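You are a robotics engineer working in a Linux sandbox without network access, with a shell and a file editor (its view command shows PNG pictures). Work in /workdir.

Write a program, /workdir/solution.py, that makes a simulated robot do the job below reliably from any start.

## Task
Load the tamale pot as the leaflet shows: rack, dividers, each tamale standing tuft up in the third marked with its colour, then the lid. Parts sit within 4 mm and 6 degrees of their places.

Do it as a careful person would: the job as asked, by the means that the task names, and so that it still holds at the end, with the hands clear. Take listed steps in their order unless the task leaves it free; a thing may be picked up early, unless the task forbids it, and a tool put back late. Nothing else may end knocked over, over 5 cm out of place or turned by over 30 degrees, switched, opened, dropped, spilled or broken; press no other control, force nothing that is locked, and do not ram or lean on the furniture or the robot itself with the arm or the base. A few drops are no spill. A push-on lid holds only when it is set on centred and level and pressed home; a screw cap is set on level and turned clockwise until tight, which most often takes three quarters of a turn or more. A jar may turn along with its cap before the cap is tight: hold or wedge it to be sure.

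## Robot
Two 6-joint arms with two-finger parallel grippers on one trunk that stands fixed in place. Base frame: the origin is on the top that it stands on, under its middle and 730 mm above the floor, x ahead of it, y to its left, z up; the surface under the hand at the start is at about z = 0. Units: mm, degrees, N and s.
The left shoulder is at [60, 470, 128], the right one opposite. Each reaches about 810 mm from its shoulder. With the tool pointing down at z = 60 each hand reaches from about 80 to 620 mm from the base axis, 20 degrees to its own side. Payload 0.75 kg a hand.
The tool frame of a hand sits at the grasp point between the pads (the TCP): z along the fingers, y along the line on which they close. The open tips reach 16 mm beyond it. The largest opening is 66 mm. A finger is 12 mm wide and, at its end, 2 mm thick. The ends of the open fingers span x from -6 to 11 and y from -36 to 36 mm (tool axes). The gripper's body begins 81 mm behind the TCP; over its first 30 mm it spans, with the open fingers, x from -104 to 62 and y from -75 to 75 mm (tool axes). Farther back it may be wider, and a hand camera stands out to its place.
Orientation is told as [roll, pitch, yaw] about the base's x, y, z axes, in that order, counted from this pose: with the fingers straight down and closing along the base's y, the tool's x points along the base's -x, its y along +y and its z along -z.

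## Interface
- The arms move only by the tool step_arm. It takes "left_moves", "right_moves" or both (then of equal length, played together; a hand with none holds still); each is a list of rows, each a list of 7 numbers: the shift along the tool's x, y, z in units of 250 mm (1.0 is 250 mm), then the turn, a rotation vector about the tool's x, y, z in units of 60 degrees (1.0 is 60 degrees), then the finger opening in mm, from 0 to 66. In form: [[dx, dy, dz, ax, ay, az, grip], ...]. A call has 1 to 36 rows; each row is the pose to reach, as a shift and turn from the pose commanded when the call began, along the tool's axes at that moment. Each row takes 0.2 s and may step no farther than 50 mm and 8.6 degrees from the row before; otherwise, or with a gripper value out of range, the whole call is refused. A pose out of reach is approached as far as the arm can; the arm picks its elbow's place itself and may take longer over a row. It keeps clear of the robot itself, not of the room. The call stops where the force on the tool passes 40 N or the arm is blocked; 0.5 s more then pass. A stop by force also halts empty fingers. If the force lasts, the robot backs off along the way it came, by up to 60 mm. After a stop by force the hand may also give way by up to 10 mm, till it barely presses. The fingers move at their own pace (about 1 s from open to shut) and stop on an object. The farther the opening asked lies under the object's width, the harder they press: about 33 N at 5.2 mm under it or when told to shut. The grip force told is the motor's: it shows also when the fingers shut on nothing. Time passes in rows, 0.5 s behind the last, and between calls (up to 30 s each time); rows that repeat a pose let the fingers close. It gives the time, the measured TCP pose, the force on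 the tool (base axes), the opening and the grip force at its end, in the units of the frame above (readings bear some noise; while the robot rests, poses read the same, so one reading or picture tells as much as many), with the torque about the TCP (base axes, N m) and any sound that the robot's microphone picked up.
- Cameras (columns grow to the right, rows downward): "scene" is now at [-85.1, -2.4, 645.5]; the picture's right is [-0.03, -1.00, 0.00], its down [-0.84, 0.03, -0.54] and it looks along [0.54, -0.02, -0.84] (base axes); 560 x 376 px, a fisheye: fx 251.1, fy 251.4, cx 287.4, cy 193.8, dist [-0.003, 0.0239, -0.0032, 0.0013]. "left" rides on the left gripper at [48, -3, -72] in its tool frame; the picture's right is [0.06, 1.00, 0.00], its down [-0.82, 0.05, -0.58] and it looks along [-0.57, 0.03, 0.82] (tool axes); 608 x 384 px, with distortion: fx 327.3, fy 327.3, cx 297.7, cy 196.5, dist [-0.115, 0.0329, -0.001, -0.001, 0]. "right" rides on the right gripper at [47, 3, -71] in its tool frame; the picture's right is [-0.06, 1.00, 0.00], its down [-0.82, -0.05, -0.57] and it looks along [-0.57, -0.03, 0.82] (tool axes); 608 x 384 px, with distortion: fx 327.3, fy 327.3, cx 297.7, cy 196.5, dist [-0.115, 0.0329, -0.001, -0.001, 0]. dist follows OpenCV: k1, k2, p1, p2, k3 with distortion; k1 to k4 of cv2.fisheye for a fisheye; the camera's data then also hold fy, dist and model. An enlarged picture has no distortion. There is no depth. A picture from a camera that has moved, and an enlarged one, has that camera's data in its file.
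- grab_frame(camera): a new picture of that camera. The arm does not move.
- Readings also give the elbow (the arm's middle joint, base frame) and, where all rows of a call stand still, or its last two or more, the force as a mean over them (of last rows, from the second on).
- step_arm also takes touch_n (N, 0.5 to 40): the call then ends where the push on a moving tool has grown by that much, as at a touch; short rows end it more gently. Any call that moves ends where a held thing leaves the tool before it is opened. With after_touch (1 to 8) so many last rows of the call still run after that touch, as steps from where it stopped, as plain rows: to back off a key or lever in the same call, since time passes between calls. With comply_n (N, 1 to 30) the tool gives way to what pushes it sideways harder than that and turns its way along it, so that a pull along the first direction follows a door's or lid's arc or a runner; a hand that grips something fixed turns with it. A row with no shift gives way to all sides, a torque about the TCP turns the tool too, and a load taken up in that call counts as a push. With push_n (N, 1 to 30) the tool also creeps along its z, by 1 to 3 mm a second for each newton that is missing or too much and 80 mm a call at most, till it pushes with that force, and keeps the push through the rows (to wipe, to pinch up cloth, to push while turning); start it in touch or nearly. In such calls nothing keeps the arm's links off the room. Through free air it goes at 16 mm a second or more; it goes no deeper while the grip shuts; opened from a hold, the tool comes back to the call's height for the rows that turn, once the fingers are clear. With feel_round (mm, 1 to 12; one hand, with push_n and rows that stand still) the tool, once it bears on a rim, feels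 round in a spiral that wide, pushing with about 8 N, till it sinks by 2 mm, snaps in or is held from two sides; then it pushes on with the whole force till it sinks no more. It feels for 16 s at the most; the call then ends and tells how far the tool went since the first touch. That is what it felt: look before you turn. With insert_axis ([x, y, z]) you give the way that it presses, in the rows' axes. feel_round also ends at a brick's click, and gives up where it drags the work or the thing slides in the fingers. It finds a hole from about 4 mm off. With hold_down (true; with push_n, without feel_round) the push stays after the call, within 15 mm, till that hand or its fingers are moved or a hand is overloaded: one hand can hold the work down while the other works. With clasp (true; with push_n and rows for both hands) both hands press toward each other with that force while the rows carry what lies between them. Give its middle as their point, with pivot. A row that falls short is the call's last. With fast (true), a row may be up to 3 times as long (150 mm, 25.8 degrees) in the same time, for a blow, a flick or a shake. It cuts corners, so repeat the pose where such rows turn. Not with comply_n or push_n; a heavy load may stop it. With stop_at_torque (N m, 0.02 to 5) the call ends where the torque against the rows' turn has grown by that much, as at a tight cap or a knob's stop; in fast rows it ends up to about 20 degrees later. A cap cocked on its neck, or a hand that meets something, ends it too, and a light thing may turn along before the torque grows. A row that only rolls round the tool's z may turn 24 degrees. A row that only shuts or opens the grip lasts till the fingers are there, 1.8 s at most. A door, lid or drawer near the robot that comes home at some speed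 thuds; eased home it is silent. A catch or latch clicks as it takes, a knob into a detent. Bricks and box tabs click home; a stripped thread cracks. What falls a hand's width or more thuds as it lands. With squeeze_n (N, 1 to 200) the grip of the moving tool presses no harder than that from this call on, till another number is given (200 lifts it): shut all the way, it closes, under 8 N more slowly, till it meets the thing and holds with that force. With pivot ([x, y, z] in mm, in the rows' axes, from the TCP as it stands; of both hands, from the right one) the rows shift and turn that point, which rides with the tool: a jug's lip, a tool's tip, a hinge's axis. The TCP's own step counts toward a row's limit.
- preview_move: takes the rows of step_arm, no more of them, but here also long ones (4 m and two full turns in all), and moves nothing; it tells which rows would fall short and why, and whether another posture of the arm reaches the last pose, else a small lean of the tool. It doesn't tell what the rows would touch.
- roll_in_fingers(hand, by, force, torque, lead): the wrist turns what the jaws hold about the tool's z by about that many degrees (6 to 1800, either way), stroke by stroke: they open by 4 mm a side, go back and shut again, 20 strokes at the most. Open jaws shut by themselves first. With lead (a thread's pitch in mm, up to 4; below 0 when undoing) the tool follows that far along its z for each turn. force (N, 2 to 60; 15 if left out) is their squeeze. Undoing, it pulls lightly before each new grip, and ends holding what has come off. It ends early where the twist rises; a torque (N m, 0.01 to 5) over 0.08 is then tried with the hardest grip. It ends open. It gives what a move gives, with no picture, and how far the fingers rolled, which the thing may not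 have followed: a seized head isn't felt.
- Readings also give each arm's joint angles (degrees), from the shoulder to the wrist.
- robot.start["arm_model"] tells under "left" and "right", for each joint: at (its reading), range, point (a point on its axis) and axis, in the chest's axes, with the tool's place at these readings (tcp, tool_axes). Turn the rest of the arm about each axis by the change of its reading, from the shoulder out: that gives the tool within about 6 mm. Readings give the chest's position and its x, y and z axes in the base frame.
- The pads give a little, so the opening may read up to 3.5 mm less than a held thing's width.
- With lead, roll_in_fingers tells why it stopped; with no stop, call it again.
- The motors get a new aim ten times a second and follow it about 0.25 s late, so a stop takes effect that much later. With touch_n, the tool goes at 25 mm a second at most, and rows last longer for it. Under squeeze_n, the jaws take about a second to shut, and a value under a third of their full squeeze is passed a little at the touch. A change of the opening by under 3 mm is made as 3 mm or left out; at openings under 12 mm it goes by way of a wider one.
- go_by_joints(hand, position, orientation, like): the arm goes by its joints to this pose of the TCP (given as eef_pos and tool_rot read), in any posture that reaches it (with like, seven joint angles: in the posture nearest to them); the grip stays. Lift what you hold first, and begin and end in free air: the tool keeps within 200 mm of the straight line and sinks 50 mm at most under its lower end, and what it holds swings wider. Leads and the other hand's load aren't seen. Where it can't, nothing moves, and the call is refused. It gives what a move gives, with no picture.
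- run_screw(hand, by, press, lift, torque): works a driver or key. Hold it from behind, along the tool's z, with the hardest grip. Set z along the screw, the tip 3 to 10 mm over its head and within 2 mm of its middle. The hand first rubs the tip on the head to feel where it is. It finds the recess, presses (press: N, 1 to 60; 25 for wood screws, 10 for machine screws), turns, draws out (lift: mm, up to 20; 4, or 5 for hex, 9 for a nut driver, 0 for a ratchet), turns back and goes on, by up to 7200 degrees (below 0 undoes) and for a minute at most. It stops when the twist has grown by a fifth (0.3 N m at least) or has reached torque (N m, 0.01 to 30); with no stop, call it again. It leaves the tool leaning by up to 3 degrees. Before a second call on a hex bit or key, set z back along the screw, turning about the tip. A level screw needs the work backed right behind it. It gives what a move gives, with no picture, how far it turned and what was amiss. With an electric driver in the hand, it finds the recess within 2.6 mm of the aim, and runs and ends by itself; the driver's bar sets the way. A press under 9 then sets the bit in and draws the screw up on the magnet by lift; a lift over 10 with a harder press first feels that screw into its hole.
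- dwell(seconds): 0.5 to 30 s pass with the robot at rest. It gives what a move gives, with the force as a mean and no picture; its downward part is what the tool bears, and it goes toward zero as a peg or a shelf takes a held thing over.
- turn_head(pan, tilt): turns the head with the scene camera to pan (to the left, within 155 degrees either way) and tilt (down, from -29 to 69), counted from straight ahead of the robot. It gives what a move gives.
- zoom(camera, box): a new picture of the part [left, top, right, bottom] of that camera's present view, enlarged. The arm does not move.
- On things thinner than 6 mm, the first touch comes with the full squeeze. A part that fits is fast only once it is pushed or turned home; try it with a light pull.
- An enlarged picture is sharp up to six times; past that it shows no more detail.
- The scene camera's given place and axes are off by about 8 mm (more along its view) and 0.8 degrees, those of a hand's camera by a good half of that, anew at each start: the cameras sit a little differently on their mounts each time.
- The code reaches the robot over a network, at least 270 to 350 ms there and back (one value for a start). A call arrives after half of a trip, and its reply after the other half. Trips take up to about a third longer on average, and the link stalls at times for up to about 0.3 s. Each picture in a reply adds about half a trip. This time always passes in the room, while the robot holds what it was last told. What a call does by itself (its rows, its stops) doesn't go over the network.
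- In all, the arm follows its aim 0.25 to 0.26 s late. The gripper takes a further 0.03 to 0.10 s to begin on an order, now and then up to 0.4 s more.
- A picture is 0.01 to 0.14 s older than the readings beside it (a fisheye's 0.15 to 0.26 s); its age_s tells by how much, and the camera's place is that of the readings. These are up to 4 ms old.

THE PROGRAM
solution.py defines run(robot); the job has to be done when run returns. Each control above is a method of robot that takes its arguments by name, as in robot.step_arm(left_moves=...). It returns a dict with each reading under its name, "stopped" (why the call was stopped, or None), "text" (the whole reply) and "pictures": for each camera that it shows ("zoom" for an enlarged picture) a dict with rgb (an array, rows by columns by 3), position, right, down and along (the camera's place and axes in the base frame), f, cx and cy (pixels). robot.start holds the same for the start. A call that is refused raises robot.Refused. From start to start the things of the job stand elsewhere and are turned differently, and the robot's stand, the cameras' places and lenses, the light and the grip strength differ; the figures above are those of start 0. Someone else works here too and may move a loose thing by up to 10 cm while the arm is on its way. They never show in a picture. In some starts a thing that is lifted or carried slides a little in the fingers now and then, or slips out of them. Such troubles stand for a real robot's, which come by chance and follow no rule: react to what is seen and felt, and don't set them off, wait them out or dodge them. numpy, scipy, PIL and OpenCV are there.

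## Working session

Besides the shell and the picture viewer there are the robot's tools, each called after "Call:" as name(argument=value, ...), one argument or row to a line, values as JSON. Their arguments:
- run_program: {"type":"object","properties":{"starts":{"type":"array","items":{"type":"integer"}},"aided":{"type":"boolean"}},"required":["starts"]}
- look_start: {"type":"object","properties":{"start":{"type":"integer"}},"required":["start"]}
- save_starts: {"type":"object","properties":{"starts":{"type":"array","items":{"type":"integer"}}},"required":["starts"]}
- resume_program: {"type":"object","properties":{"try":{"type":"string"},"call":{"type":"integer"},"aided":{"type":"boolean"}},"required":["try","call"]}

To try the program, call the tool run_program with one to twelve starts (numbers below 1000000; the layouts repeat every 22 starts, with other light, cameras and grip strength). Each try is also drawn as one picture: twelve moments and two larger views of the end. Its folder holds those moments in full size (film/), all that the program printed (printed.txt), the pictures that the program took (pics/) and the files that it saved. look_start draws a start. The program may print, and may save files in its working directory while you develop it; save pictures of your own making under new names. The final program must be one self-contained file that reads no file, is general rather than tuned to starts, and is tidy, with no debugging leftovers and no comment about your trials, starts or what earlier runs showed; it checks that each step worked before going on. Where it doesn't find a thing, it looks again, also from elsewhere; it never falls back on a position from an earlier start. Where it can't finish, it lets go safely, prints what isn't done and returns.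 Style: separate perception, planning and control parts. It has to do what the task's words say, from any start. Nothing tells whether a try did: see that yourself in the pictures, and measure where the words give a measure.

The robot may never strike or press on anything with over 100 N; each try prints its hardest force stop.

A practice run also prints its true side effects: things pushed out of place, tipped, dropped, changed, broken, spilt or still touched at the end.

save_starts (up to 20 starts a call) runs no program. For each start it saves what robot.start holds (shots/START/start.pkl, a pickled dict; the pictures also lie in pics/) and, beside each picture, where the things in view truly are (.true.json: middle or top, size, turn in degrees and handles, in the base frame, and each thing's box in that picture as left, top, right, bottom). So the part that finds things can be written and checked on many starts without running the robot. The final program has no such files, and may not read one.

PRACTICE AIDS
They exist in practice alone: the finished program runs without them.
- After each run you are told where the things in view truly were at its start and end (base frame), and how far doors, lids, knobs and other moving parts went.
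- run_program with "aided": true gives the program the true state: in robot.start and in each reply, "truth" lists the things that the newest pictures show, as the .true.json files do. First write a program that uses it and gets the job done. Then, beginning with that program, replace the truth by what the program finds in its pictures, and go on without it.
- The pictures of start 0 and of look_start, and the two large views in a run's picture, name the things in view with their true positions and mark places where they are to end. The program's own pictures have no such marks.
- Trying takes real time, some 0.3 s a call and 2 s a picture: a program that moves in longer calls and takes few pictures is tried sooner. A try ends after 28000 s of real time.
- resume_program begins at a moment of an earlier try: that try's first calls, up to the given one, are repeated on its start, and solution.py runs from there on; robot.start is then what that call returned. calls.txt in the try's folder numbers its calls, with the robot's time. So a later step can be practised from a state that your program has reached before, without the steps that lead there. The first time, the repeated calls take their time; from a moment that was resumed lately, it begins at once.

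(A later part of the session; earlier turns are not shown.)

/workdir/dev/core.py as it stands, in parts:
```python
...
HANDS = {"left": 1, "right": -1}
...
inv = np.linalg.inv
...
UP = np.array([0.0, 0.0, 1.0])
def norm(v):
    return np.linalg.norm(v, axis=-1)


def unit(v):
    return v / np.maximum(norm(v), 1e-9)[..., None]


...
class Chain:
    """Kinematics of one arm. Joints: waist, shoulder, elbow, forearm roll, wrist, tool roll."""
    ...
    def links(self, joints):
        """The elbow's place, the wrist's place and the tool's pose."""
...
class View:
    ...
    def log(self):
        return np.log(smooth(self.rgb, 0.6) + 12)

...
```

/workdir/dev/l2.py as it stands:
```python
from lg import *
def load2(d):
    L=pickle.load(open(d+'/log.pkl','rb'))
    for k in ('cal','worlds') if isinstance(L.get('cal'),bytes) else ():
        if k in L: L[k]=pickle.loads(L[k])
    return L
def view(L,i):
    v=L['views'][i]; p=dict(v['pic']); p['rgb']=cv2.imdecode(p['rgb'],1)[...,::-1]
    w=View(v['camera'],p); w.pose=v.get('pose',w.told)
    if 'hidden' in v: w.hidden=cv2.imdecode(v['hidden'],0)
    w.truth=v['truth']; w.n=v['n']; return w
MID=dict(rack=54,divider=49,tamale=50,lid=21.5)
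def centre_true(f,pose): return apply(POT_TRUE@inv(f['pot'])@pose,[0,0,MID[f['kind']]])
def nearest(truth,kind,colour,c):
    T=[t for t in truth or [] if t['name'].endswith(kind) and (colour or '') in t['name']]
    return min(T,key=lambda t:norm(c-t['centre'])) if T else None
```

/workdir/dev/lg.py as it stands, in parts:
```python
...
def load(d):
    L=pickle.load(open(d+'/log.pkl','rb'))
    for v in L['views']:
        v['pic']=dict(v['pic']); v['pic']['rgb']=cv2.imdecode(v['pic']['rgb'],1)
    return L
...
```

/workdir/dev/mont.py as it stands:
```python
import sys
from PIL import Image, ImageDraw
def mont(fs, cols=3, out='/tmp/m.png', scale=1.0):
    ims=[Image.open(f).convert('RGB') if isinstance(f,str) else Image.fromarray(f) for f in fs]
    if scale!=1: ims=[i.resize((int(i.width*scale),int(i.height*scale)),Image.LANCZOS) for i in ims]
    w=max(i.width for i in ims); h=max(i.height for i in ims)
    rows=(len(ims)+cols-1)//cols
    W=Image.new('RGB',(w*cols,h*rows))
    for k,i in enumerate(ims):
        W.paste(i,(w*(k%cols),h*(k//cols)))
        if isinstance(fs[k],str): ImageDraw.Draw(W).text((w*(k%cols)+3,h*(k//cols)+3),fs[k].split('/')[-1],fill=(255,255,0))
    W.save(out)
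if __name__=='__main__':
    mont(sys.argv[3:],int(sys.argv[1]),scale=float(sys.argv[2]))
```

View /tmp/m.png

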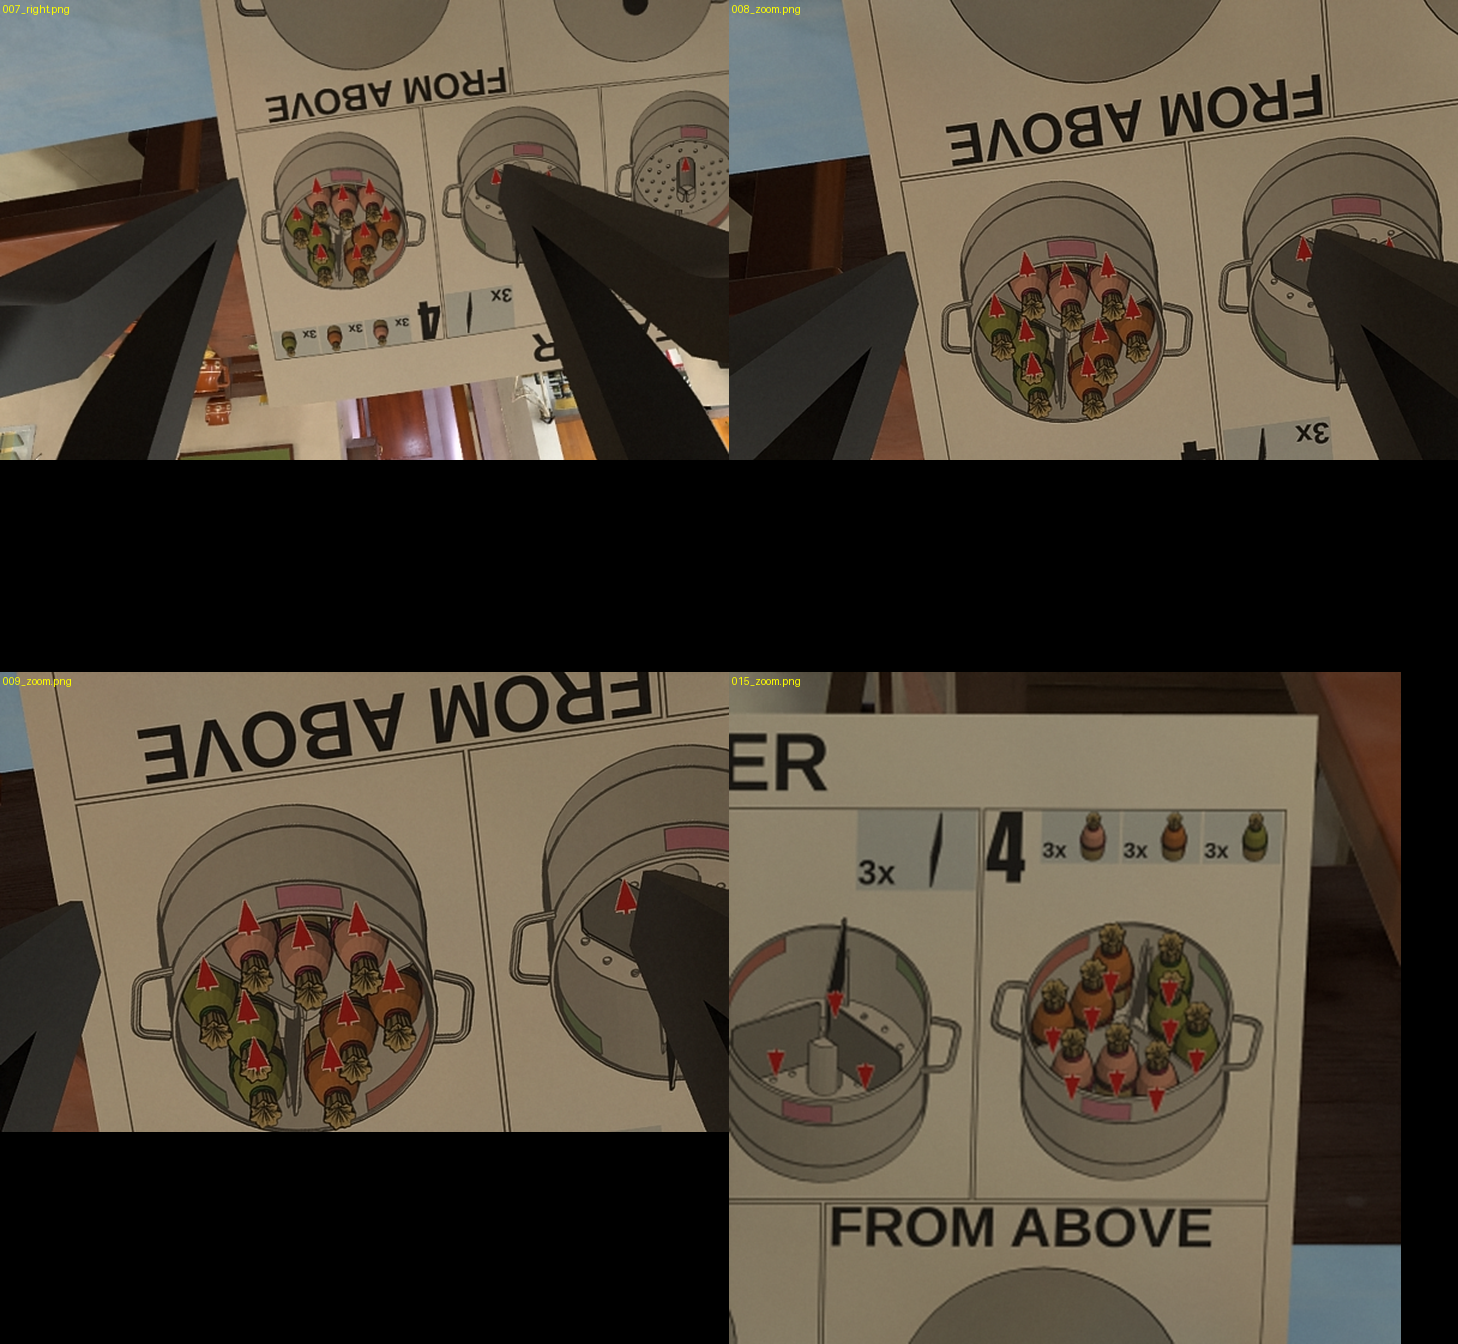

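```bash
cd /workdir; python3 - <<'E'
import cv2,numpy as np
im=cv2.imread('runs/017_start2/pics/009_zoom.png'); print(im.shape)
c=im[185:384,110:390]; c=cv2.resize(c,None,fx=5,fy=5,interpolation=cv2.INTER_CUBIC); cv2.imwrite('/tmp/m.png',np.clip(c*1.5,0,255).astype(np.uint8))
E
```

```text
(384, 608, 3)
```

View /tmp/m.png

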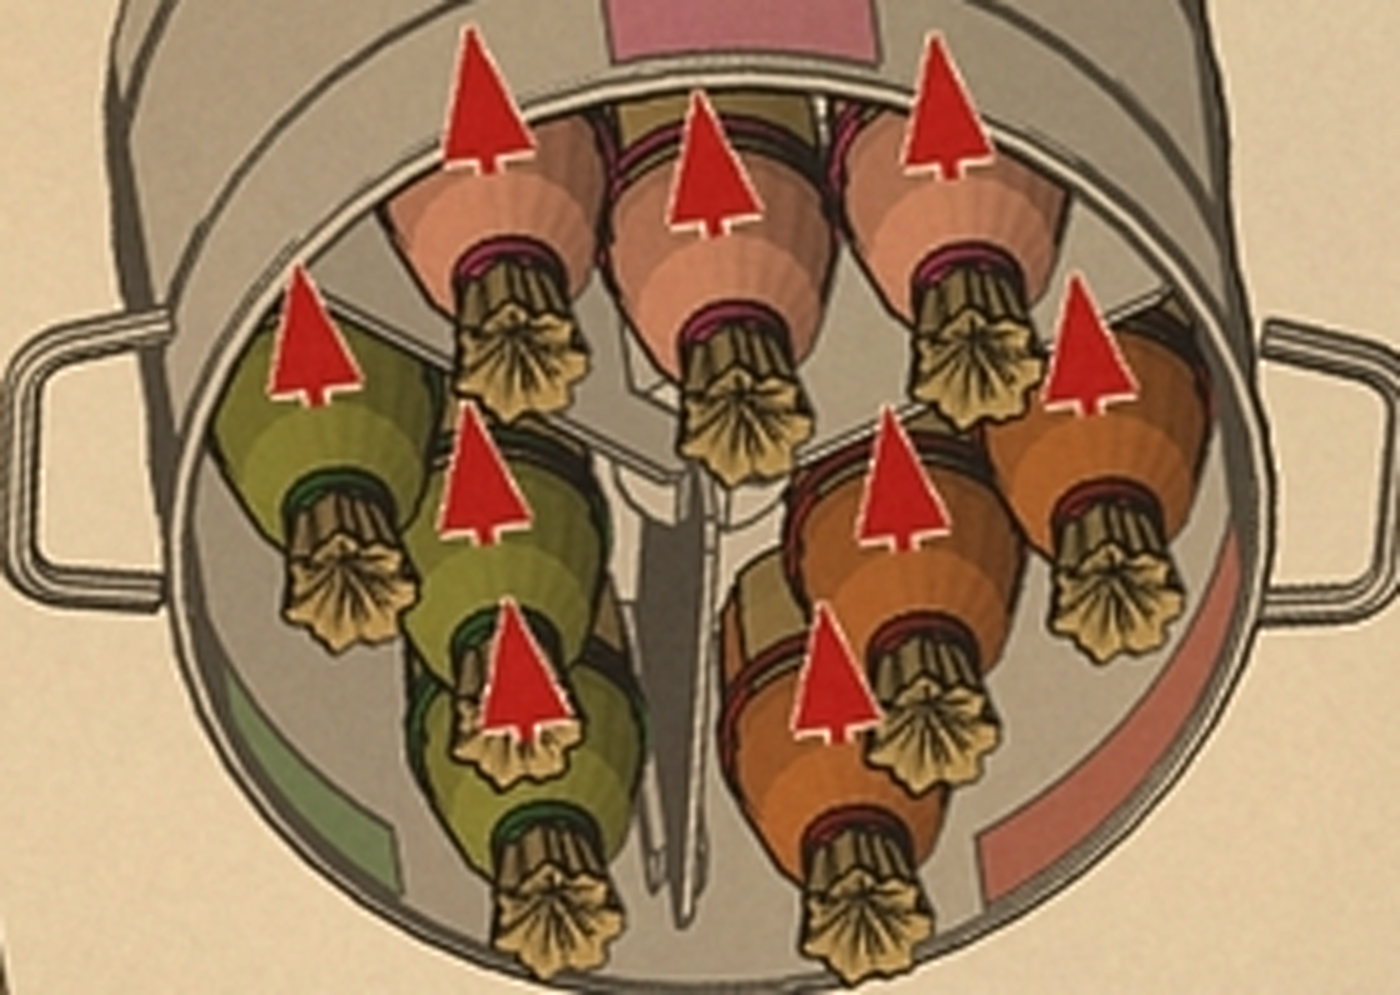

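```bash
cd /workdir; python3 - <<'E'
import numpy as np
from scipy.optimize import least_squares
P=np.array([(521,366),(977,367),(745,424),(1117,605),(868,928),(934,737),(559,922),(349,595),(516,731)],float)
RIM=np.array([(740,72),(177,570),(1257,540),(700,993),(300,255),(1130,205),(1205,725),(262,790),(530,105),(1050,888),(440,925)],float)
def model(ro,a,ri):
    out=[]
    for t in (0,120,240):
        for r,b in ((ro,-a),(ro,a),(ri,0)): out.append((r*np.sin(np.radians(t+b)),-r*np.cos(np.radians(t+b))))
    return np.array(out)
def H(h): return np.array([[h[0],h[1],h[2]],[h[3],h[4],h[5]],[h[6],h[7],1]])
def ap(M,p): q=np.c_[p,np.ones(len(p))]@M.T; return q[:,:2]/q[:,2:]
def res(x):
    M=H(x[:8]); r=(ap(M,model(*x[8:11]))-P).ravel()
    rim=ap(np.linalg.inv(M),RIM-x[11:13]); return np.r_[r,(np.linalg.norm(rim,axis=1)-92)*5.8]
s=least_squares(res,[5.8,0,730,0,5,640,0,0,66,36,40,0,-90],x_scale='jac'); print(s.x[8:],np.round(res(s.x),1))
E
```

```text
[ 65.15383943  35.85490154  41.15642119 -12.30589179 -92.66048191] [-0.7 -3.1 -0.7  0.7 -0.9  0.9  0.2 -0.9 -0.1 -0.3  0.1  0.8 -0.7  1.
  2.8 -0.3  0.1  1.1 -2.8  2.4 -7.   4.3 -1.   5.8  0.4  0.8  0.7  2.6
 -6.6]
```

```bash
cd /workdir; for s in 0 1 2 3; do grep -B5 RETRY runs/015_start$s/debug.txt | cut -c1-190; done
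```

```text
#418 687s     straight z 256 miss [0.2 1.2 2.1] [ 0.3 -0.   0.1] w 17.8 F [-1.1 -0.5 -4.1]
#419 688s     straight z 256 miss [ 0.7  0.8 -1. ] [-0.  -0.   0.1] w 17.8 F [ 7.2 10.9  4.7]
#420 688s   fit124 has_slid1 green tamale 50 0.61 x1 d [ 0.4 -0.4 -4.3 -0.5 -0.1  0. ] true [353. -37. 208.] err [ 0.   1.8 -4. ] tilt 0.5/1
#421 691s     straight z 206 miss [ 0.   1.2 -1.8] [-0.1  0.2  0.2] w 17.8 F [7.7 9.1 3. ]
#422 691s   fit125 has_slid1 green tamale 47 0.60 x1 d [-2.3 -0.7  1.6  0.  -2.9  0. ] true [352. -37. 157.] err [-0.5 -0.5  2.2] tilt 2.8/1
#422 691s RETRY
#303 497s     straight z 209 miss [ 0.8 -0.5 -2.5] [-0.2  0.1 -0.3] w 18.5 F [ 6.2 10.7  2.4]
#304 497s   fit78 has_slid1 red tamale 47 0.68 x1 d [ 1.4  0.5 -2.4  0.4  0.4  0. ] true [323.  62. 158.] err [ 1.6  2.6 -3.4] tilt 0.7/2
#305 500s     straight z 172 miss [ 0.2 -1.3 -0.9] [ 0.   0.  -0.2] w 18.5 F [1.4 1.9 1.4]
#306 500s   fit79 has_slid1 red tamale 34 0.63 x1 d [ 1.4  0.4 -3.   1.7  2.1 -0. ] true [323.  62. 123.] err [ 1.2  1.8 -4.3] tilt 2.7/2
#307 502s     straight z 135 miss [1.3 0.2 7. ] [ 0.9 -0.4 -0.3] w 18.5 F [1.2 3.3 7.3]
#307 502s RETRY
--
#1049 1709s     straight z 56 miss [-0.   0.8 -0.8] [-0.1  0.2 -0.5] w 36.2 F [-0.3  0.3 -5.2]
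#1050 1717s     travel right [ 429. -476.   89.] miss [-0.7 -0.6 11.7] w 36.2
#1052 1717s   fit306 measure_load2 green tamale 71 0.40 x10 d [-0.  -0.7 -1.4  0.8  0.1  0. ] true [ 434. -475.  103.] err [-3.  -1.7 -2.6] tilt 2.4/3
#1052 1717s   fit307 measure_load1 green tamale 54 0.82 x1 d [ 0.1 -0.1  0.1 -0.  -0.8  0. ] true [ 434. -475.  103.] err [-3.  -1.8 -2.5] tilt 2.7/3
#1053 1722s     straight z 65 miss [ 0.1 -0.2  9.7] [-0.2 -1.8 -0.6] w 36.2 F [-0.5 -0.3  1.6]
#1053 1722s RETRY
--
#1055 1723s   pot v466 155 0.97 [-0.2 -0.1  0.1]
#1056 1725s     travel right [ 430. -476.   90.] miss [ 1.3  2.2 10. ] w 36.2
#1058 1725s   fit308 measure_load2 green tamale 72 0.40 x10 d [-0.1 -0.4 -0.9 -0.   0.5 -0. ] true [ 436. -472.  102.] err [-2.8 -1.8 -2.9] tilt 1.7/2
#1058 1725s   fit309 measure_load1 green tamale 54 0.79 x1 d [ 0.1 -0.1  0.2 -0.1 -1.2  0. ] true [ 436. -472.  102.] err [-2.8 -1.9 -2.7] tilt 1.8/2
#1059 1730s     straight z 66 miss [-0.9 -1.   9.5] [ 0.2 -1.5 -0.6] w 36.2 F [0.6 0.8 1.9]
#1059 1730s RETRY
#249 401s   fit69 has_slid1 green tamale 38 0.55 x1 d [-0.1  0.6  0.   1.3 -0.3  0. ] true [394. -28. 208.] err [-0.1 -0.2  0.2] tilt 1.3/3
#250 404s     straight z 205 miss [-0.5  0.8  1.2] [-0.   0.3 -0.1] w 18.7 F [4.5 8.2 1.6]
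#251 404s   fit70 has_slid1 green tamale 37 0.52 x1 d [ 0.1  0.3 -0.6  1.3 -0.6 -0. ] true [393. -27. 159.] err [-0.4  0.4  0.9] tilt 1.4/3
#252 407s     straight z 168 miss [ 0.  -0.1 -0.1] [-0.1  0.   0. ] w 18.7 F [0.9 1.8 1.7]
#253 407s   fit71 has_slid1 green tamale 46 0.75 x1 d [ 3.2  0.8 -4.7  1.5  4.8  0. ] true [394. -27. 122.] err [ 2.2  1.  -4.5] tilt 5.1/2
#253 407s RETRY
--
#256 412s     travel right [391. -27. 262.] miss [-0.1  0.9  2.5] w 18.7
#258 412s   fit72 measure_load2 green tamale 92 0.50 x10 d [ 1.7 -0.8 -0.7 -0.4 -0.3 -0.3] true [395. -27. 218.] err [ 0.4  0.  -0.5] tilt 0.6/2
#258 412s   fit73 measure_load1 green tamale 49 0.82 x10 d [ 1.7  1.1 -4.   1.2  5.9  0.2] true [395. -27. 218.] err [ 1.7  1.7 -4.5] tilt 5.5/2
#259 418s     straight z 256 miss [-0.7  0.2 -2. ] [-0.2  0.1  0. ] w 18.7 F [ 5.7 10.5  2.6]
#260 418s   fit74 has_slid1 green tamale 39 0.57 x1 d [-1.3  1.3  0.6  1.3 -0.1  0. ] true [392. -27. 208.] err [-0.9  0.1 -0.1] tilt 1.1/3
#260 418s RETRY
--
#263 421s     travel right [390. -27. 263.] miss [-0.8  0.6 -0.7] w 18.7
#265 421s   fit75 measure_load2 green tamale 99 0.54 x1 d [-1.2  0.7  0.4  0.6  0.7  0. ] true [392. -27. 216.] err [-0.8 -0.1 -0.5] tilt 1.1/3
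#265 421s   fit76 measure_load1 green tamale 45 0.64 x1 d [ 0.2  0.3 -0.2  0.8 -0.6  0. ] true [392. -27. 216.] err [-0.7  0.3 -0.7] tilt 1.4/3
#266 424s     straight z 256 miss [ 0.4  0.3 -1.8] [-0.   0.2 -0.2] w 18.7 F [ 5.4 11.2  2.5]
#267 424s   fit77 has_slid1 green tamale 48 0.83 x10 d [ 2.6  0.6 -4.7  0.3  5.   0.2] true [394. -27. 208.] err [ 2.   1.  -5.2] tilt 5.2/2
#267 424s RETRY
--
#345 542s     straight z 207 miss [ 1.1 -0.4 -1.6] [-0.3  0.2 -0. ] w 18.7 F [6.3 9.6 1.4]
#346 542s   fit105 has_slid1 red tamale 51 0.60 x1 d [ 0.3  0.6 -1.6  0.7 -0.3 -0. ] true [393.  23. 158.] err [ 1.2  1.  -2. ] tilt 0.7/2
#347 545s     straight z 170 miss [ 1.1  0.  -0. ] [ 0.1 -0.  -0.1] w 18.7 F [0.  0.  3.2]
#348 545s   fit106 has_slid1 red tamale 39 0.71 x1 d [ 0.3  0.3 -3.2  0.8  0.8  0. ] true [394.  24. 122.] err [ 0.6  0.7 -3. ] tilt 1.1/2
#349 548s     straight z 133 miss [1.4 3.3 8.5] [ 0.7 -1.   0.3] w 18.7 F [0.9 3.2 8.1]
#349 548s RETRY
#154 267s   fit36 has_slid1 divider 12 0.86 x1 d [-1.2  0.1 -0.4  0.2 -0.5 -0.3] true [309. -40. 209.] err [-0.2 -0.6  0.8] tilt 0.8/1 dyaw -0.1
#155 270s     straight z 239 miss [ 0.5 -0.4 -0.6] [ 0.1 -0.1  0. ] w 1.0 F [ 7.5 10.4  3.9]
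#156 270s   fit37 has_slid1 divider NONE 11 0.92 x10 d [-0.8 -0.2 -0.2  0.  -0.2 -0.8] true [310. -40. 191.] err [ 0.3 -1.2 -1.3] tilt 0.4/0 dyaw 0.2
#157 272s     straight z 225 miss [-1.1 -0.8  0.1] [ 0.2 -0.1  0.1] w 1.0 F [5.7 9.5 1.7]
#158 272s   fit38 has_slid1 divider 21 0.91 x10 d [  6.2  -0.8   0.5  -0.6 -10.3  -0.1] true [308. -43. 178.] err [ 3.2  4.6 -0.9] tilt 10.5/0 dyaw 0.1
#158 272s RETRY
--
#163 276s   fit39 measure_load2 divider 74 0.87 x1 d [-0.6 -0.1 -0.1 -0.1  0.2 -0.1] true [309. -43. 217.] err [-0.3 -0.1 -1.3] tilt 0.2/0 dyaw 0.8
#163 276s   fit40 measure_load1 divider 13 1.00 x1 d [-0.7 -0.2 -0.3  0.1 -0.3 -0.3] true [309. -43. 217.] err [-0.5 -0.8 -1.6] tilt 0.3/0 dyaw 0.5
#164 279s     travel right [314. -46. 264.] miss [-0.1 -0.2 -0.1] w 1.0
#165 280s     straight z 259 miss [ 0.9 -0.  -0.8] [-0.2  0.1 -0. ] w 1.0 F [-5.5 -8.2 -5.3]
#166 280s   fit41 has_slid1 divider 22 0.96 x10 d [  8.1  -0.5   0.6   0.1 -11.3  -0.6] true [311. -40. 211.] err [ 4.2  6.5 -0.7] tilt 11.1/0 dyaw 0.3
#166 280s RETRY
--
#276 446s     straight z 166 miss [ 0.8 -1.5 -0.1] [-0.1  0.  -0.1] w 17.7 F [4.  8.  0.4]
#277 447s     straight z 166 miss [ 1.7  0.4 -0.1] [ 0.3 -0.2 -0. ] w 17.7 F [-0.1 -1.  -0.5]
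#278 448s     straight z 166 miss [ 1.  -1.   1.9] [-0.1  0.  -0.1] w 17.7 F [-2.1 -3.5 -3.3]
#279 449s     straight z 166 miss [-0.1 -0.3 -1.5] [-0.1 -0.  -0. ] w 17.7 F [1.4 5.1 1.6]
#280 449s   fit79 has_slid1 pink tamale 19 0.59 x10 d [-4.9  0.7 -4.8  1.6 12.5 -0.1] true [278. -43. 122.] err [-3.3 -1.9 -5.8] tilt 12.7/0
#280 449s RETRY
```

```bash
cd /workdir/dev; python3 - <<'E'
from l2 import *
L=load2('/workdir/runs/015_start1')
for m in L['moves']:
    if 1049<=m['n']<=1066: print(m['n'],m['path'][0],m['path'][1],m['path'][-1],'\n aim',m['aim'],' read',m['read'],'bias',m['bias'],m['force'])
E
sed -n '/^#1053/,/^#1075/p' ../runs/015_start1/debug.txt | cut -c1-170
```

```text
1049 [126.99   7.07 140.24 -37.63  66.14 -31.12] [126.99   2.15 139.26 -36.13  70.56 -35.3 ] [126.99   1.22 139.01 -35.88  71.46 -36.11] 
 aim [127.2   -1.54 138.19 -35.22  72.16 -36.57]  read [126.64   1.56 138.68 -35.64  71.4  -36.14] bias [ 0.21 -1.47  0.04  0.42  0.45 -0.27] [-0.3  0.3 -5.2]
1050 [125.24   1.29 138.34 -35.64  71.71 -34.33] [ 21.09  12.39 113.23 -42.41  71.19 120.16] [ 19.68  12.95 112.89 -42.61  70.91 122.56] 
 aim [ 19.72  11.29 112.09 -42.37  71.11 122.48]  read [ 19.91  11.29 112.94 -43.05  71.77 123.28] bias [ 0.16 -1.37  0.03  0.51  0.35 -0.37] [-4.7 -1.1 -0.5]
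1053 [ 19.88  11.96 113.09 -43.1   71.33 123.55] [ 19.69  15.47 113.58 -43.37  69.16 124.84] [ 19.65  16.2  113.63 -43.43  68.74 125.09] 
 aim [ 19.68  14.62 113.62 -43.11  68.84 124.91]  read [ 19.9   14.78 113.82 -43.97  69.31 126.25] bias [ 0.12 -1.27 -0.02  0.61  0.25 -0.47] [-0.5 -0.3  1.6]
1054 [ 19.9   14.32 113.61 -43.79  69.76 125.72] [ 19.9   13.42 113.15 -43.44  70.66 124.65] [ 19.9   12.99 112.91 -43.28  71.11 124.12] 
 aim [ 20.02  10.11 112.06 -42.48  71.59 123.47]  read [ 20.19  11.35 112.9  -43.62  71.94 124.62] bias [ 0.12 -1.27 -0.02  0.61  0.25 -0.47] [ 1.2 -0.2 -5.2]
1056 [ 20.06  11.82 112.72 -43.29  71.88 123.89] [ 19.79  12.77 112.37 -42.64  71.76 122.41] [ 19.65  13.25 112.19 -42.32  71.7  121.67] 
 aim [ 19.61  11.79 111.34 -41.52  71.71 121.03]  read [ 20.05  11.94 111.88 -42.46  72.24 122.26] bias [ 0.04 -1.17  0.04  0.64  0.15 -0.57] [-5.  -1.5 -1.4]
1059 [ 20.01  12.53 112.16 -42.64  71.77 122.7 ] [ 19.85  15.66 113.34 -43.6   69.51 124.89] [ 19.81  16.32 113.53 -43.8   69.08 125.33] 
 aim [ 19.72  14.94 113.58 -43.36  68.98 124.94]  read [ 19.8   14.68 113.81 -43.86  69.5  125.84] bias [ 0.05 -1.07 -0.02  0.65  0.07 -0.67] [0.6 0.8 1.9]
1060 [ 19.8   14.21 113.59 -43.68  69.95 125.3 ] [ 19.8   13.31 113.13 -43.33  70.87 124.22] [ 19.8   12.87 112.88 -43.16  71.33 123.69] 
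 aim [ 19.85  10.19 112.03 -42.32  71.63 122.84]  read [ 19.98  11.9  112.87 -43.58  71.73 124.43] bias [ 0.05 -1.07 -0.02  0.65  0.07 -0.67] [ 0.5  1.  -4.9]
1062 [ 19.94  12.27 112.68 -43.36  71.8  123.8 ] [ 19.86  13.   112.29 -42.92  71.95 122.53] [ 19.81  13.37 112.1  -42.7   72.02 121.9 ] 
 aim [ 19.7   12.11 111.25 -41.86  72.32 121.06]  read [ 19.87  12.17 112.13 -43.04  72.27 122.39] bias [ 0.04 -0.97 -0.02  0.72  0.01 -0.76] [-5.2 -2.  -1.6]
1065 [ 19.81  12.68 112.38 -43.02  71.72 122.71] [ 19.5   15.36 113.42 -42.98  68.93 124.31] [ 19.44  15.92 113.59 -42.99  68.38 124.62] 
 aim [ 19.31  14.75 113.57 -42.08  68.15 124.04]  read [ 19.53  14.88 113.51 -43.    68.76 125.12] bias [ 0.02 -0.87 -0.01  0.72 -0.06 -0.86] [1.  1.5 1.2]
1066 [ 19.5   15.23 113.54 -43.    68.63 124.96] [ 19.47  15.57 113.56 -42.99  68.51 124.79] [ 19.44  15.92 113.59 -42.99  68.38 124.62] 
 aim [ 19.32  14.85 113.59 -42.28  68.07 123.58]  read [ 19.43  15.23 113.56 -43.21  68.68 124.77] bias [ 0.03 -0.77 -0.    0.72 -0.12 -0.9 ] [-0.6  0.3  1.6]
#1053 1722s     straight z 65 miss [ 0.1 -0.2  9.7] [-0.2 -1.8 -0.6] w 36.2 F [-0.5 -0.3  1.6]
#1053 1722s RETRY
#1054 1723s     straight z 90 miss [-0.5  0.2 11.6] [-0.1 -1.6 -0.4] w 36.2 F [ 1.2 -0.2 -5.2]
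#1055 1723s   pot v466 155 0.97 [-0.2 -0.1  0.1]
#1056 1725s     travel right [ 430. -476.   90.] miss [ 1.3  2.2 10. ] w 36.2
#1058 1725s   fit308 measure_load2 green tamale 72 0.40 x10 d [-0.1 -0.4 -0.9 -0.   0.5 -0. ] true [ 436. -472.  102.] err [-2.8 -1.8 -2.9] tilt 1.7/2
#1058 1725s   fit309 measure_load1 green tamale 54 0.79 x1 d [ 0.1 -0.1  0.2 -0.1 -1.2  0. ] true [ 436. -472.  102.] err [-2.8 -1.9 -2.7] tilt 1.8/2
#1059 1730s     straight z 66 miss [-0.9 -1.   9.5] [ 0.2 -1.5 -0.6] w 36.2 F [0.6 0.8 1.9]
#1059 1730s RETRY
#1060 1732s     straight z 91 miss [ 0.5 -0.   7.2] [-0.1 -1.4 -0.3] w 36.2 F [ 0.5  1.  -4.9]
#1061 1732s   pot v469 151 0.94 [-0.2 -0.1  0.1]
#1062 1733s     travel right [ 430. -476.   91.] miss [ 0.5 -0.5  8.1] w 36.2
#1064 1733s   fit310 measure_load2 green tamale 70 0.39 x10 d [ 0.2  0.   0.5 -0.1 -1.1  0. ] true [ 436. -474.  101.] err [-3.  -2.6 -2.5] tilt 1.8/2
#1064 1733s   fit311 measure_load1 green tamale 55 0.82 x1 d [-0.1  0.   0.1 -0.  -0.3  0. ] true [ 436. -474.  101.] err [-3.  -2.5 -2.4] tilt 2.0/2
#1065 1738s     straight z 66 miss [0.5 0.4 7.1] [ 0.2 -1.2 -0.5] w 36.2 F [1.  1.5 1.2]
#1066 1739s     straight z 66 miss [ 0.6 -0.7  5.1] [-0.1 -0.7 -0.1] w 36.2 F [-0.6  0.3  1.6]
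#1067 1740s     straight z 66 miss [0.8 0.3 3.9] [-0.  -0.6  0.1] w 36.2 F [-2.2  0.   0.4]
#1068 1741s     straight z 66 miss [1.1 0.6 3.7] [ 0.1 -0.6  0.2] w 36.2 F [-2.8 -0.9 -0.2]
#1069 1742s     straight z 66 miss [0.9 0.7 3.5] [ 0.2 -0.4  0.1] w 36.2 F [-4.5 -1.9 -0.5]
#1070 1742s   fit312 has_slid1 green tamale 56 0.84 x1 d [ 0.5 -0.1  0.1  0.1  0.   0. ] true [ 436. -474.   72.] err [-2.6 -1.8 -3.5] tilt 0.5/1
#1071 1744s     straight z 49 miss [ 1.  -0.4  5.2] [-0.1 -0.8 -0.3] w 36.2 F [1.  0.6 2.9]
#1072 1746s   grip 45 {} width 45.4 force 0.2
#1073 1748s     straight z 73 miss [1.  0.8 4.6] [ 0.1 -0.7  0. ] w 45.4 F [ 0.6 -0.5 -3.8]
#1074 1749s     straight z 108 miss [1.  0.9 4. ] [ 0.1 -0.7 -0.1] w 63.4 F [ 1.  -0.2 -3.5]
#1075 1749s   fit313 check green tamale 74 0.82 x1 d [ 0.8  1.7 -3.   0.1  0.2 -0. ] true [ 437. -475.   50.] err [-2.8 -1.5 -3. ] tilt 0.2/0
```

```bash
cd /workdir/dev; export OMP_NUM_THREADS=1; cat > t33.py <<'E'
from l2 import *
rows=[]
for r,d in enumerate(sorted(glob.glob('/workdir/runs/015_start*'))):
    L=pickle.load(open(d+'/log.pkl','rb')); s=L['start']
    ch={h:Chain(s['arm_model'][h],np.array(s['chest position'])) for h in HANDS}; last={}
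    for m in L['moves']:
        prev=last.get(m['hand']); last[m['hand']]=m
        if not m['free'] or prev is None: continue
        e,w,t=ch[m['hand']].links(m['read']); sh=ch[m['hand']].shoulder; out=unit((w-sh)*[1,1,0])
        rows.append(dict(run=r,hand=m['hand'],n=m['n'],q=m['read'],aim=m['aim'],goal=m['path'][-1],dq=m['read']-prev['read'],dlast=m['path'][-1]-m['path'][-2],bias=m['bias'],load=m['load'],
            e=(e-sh)@out/300,w=(w-e)@out/300,t=(t[:3,3]-w)@out/300,side=(t[:3,3]-w)@np.cross(UP,out)/300))
    del L
pickle.dump(rows,open('/tmp/rows.pkl','wb'))
print(len(rows))
E
python3 t33.py; cat > t34.py <<'E'
from lg import *
R=pickle.load(open('/tmp/rows.pkl','rb')); A=lambda k:np.array([r[k] for r in R])
q,aim,dq,dl,e,w,t,run,hand=map(A,'q aim dq dlast e w t run hand'.split()); load=np.array([str(r['load']) for r in R])
print('bias range',A('bias').min(0),A('bias').max(0))
for j in range(6):
    m=(np.abs(dq[:,j])>1.5)&(np.sign(dq[:,j])==np.sign(dl[:,j]))&(np.abs(dl[:,j])>0.1); s=np.sign(dq[:,j]); y=(aim-q)[:,j]
    lever={1:e+w+t,2:w+t,4:t}.get(j,0*t)
    for name,cols in (('old',[1+0*e,e,t,s,s*e]),('full',[1+0*e,e,w,t,s,s*e,s*w,s*t,(load=='rack')*lever,(load=='lid')*lever,(load=='tamale')*lever]),):
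        X=np.column_stack(cols)[m]; c=np.linalg.lstsq(X,y[m],rcond=None)[0]; r=y[m]-X@c
        g=[r[(run[m]==k)&(hand[m]==h)].mean() for k in range(6) for h in HANDS]
        f=[(r*s[m])[(run[m]==k)&(hand[m]==h)].mean() for k in range(6) for h in HANDS]
        print(j,name,m.sum(),c,'sd %.2f'%r.std(),'per arm mean sd %.2f friction sd %.2f'%(np.std(g),np.std(f)))
    if j==1:
        for lo in np.arange(-0.2,1,0.1):
            k=m&(e>lo)&(e<lo+0.1)
            if k.sum()>3: print('   e %.1f'%lo,k.sum(),'up %.2f sd %.2f'%(y[k&(s>0)].mean(),y[k&(s>0)].std()),'down %.2f sd %.2f'%(y[k&(s<0)].mean(),y[k&(s<0)].std()), 'w %.2f'%w[k].mean())
E
python3 t34.py 2>&1 | grep -v Warn
```

```text
1565
bias range [-0.64 -1.48 -0.56 -0.35 -0.32 -1.26] [0.37 1.04 0.67 1.51 0.75 0.49]
0 old 561 [-0.11  0.25 -0.25  0.13 -0.07] sd 0.33 per arm mean sd 0.07 friction sd 0.04
0 full 561 [ 0.36  0.27 -0.55 -0.02  0.47 -0.08 -0.38  0.05  0.    0.    0.  ] sd 0.33 per arm mean sd 0.08 friction sd 0.04
1 old 918 [-0.45 -0.97 -0.68  0.48  0.63] sd 0.49 per arm mean sd 0.06 friction sd 0.06
1 full 918 [-1.1  -0.99  0.74 -0.95  0.95  0.66 -0.56  0.42 -0.09  0.03  0.02] sd 0.48 per arm mean sd 0.06 friction sd 0.06
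   e -0.2 78 up -0.11 sd 0.12 down -0.75 sd 0.42 w 0.93
   e -0.1 14 up -0.07 sd 0.13 down -1.06 sd 0.32 w 0.92
   e 0.0 33 up -0.04 sd 0.31 down -1.25 sd 0.49 w 0.93
   e 0.1 78 up -0.06 sd 0.25 down -1.47 sd 0.52 w 0.91
   e 0.2 85 up -0.29 sd 0.57 down -1.63 sd 0.53 w 0.87
   e 0.3 79 up -0.27 sd 0.56 down -1.77 sd 0.47 w 0.89
   e 0.4 86 up -0.24 sd 0.35 down -1.74 sd 0.32 w 0.91
   e 0.5 101 up -0.29 sd 0.35 down -1.89 sd 0.36 w 0.96
   e 0.6 225 up -0.20 sd 0.59 down -1.90 sd 0.55 w 0.95
   e 0.7 32 up -0.34 sd 0.43 down -2.28 sd 0.15 w 0.97
2 old 1074 [-0.47 -0.03 -0.35  0.47  0.04] sd 0.44 per arm mean sd 0.08 friction sd 0.07
2 full 1074 [ 0.24  0.02 -0.77 -0.15 -0.12  0.07  0.6   0.06 -0.1  -0.21 -0.07] sd 0.43 per arm mean sd 0.08 friction sd 0.06
3 old 417 [ 0.24 -0.01 -0.79  0.17  0.23] sd 0.35 per arm mean sd 0.10 friction sd 0.07
3 full 417 [-0.42 -0.03  0.78 -1.09  0.03  0.25  0.14  0.1   0.    0.    0.  ] sd 0.35 per arm mean sd 0.10 friction sd 0.07
4 old 1137 [ 0.15  0.   -0.75  0.24  0.03] sd 0.32 per arm mean sd 0.08 friction sd 0.02
4 full 1137 [ 0.56  0.03 -0.46 -0.61  0.57  0.03 -0.34 -0.04 -0.19 -1.36 -0.09] sd 0.32 per arm mean sd 0.07 friction sd 0.02
5 old 700 [-0.26  0.25  0.28  0.15 -0.02] sd 0.40 per arm mean sd 0.13 friction sd 0.04
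5 full 700 [-0.01  0.27 -0.28  0.39 -0.25 -0.01  0.42 -0.02  0.    0.    0.  ] sd 0.40 per arm mean sd 0.13 friction sd 0.04
```

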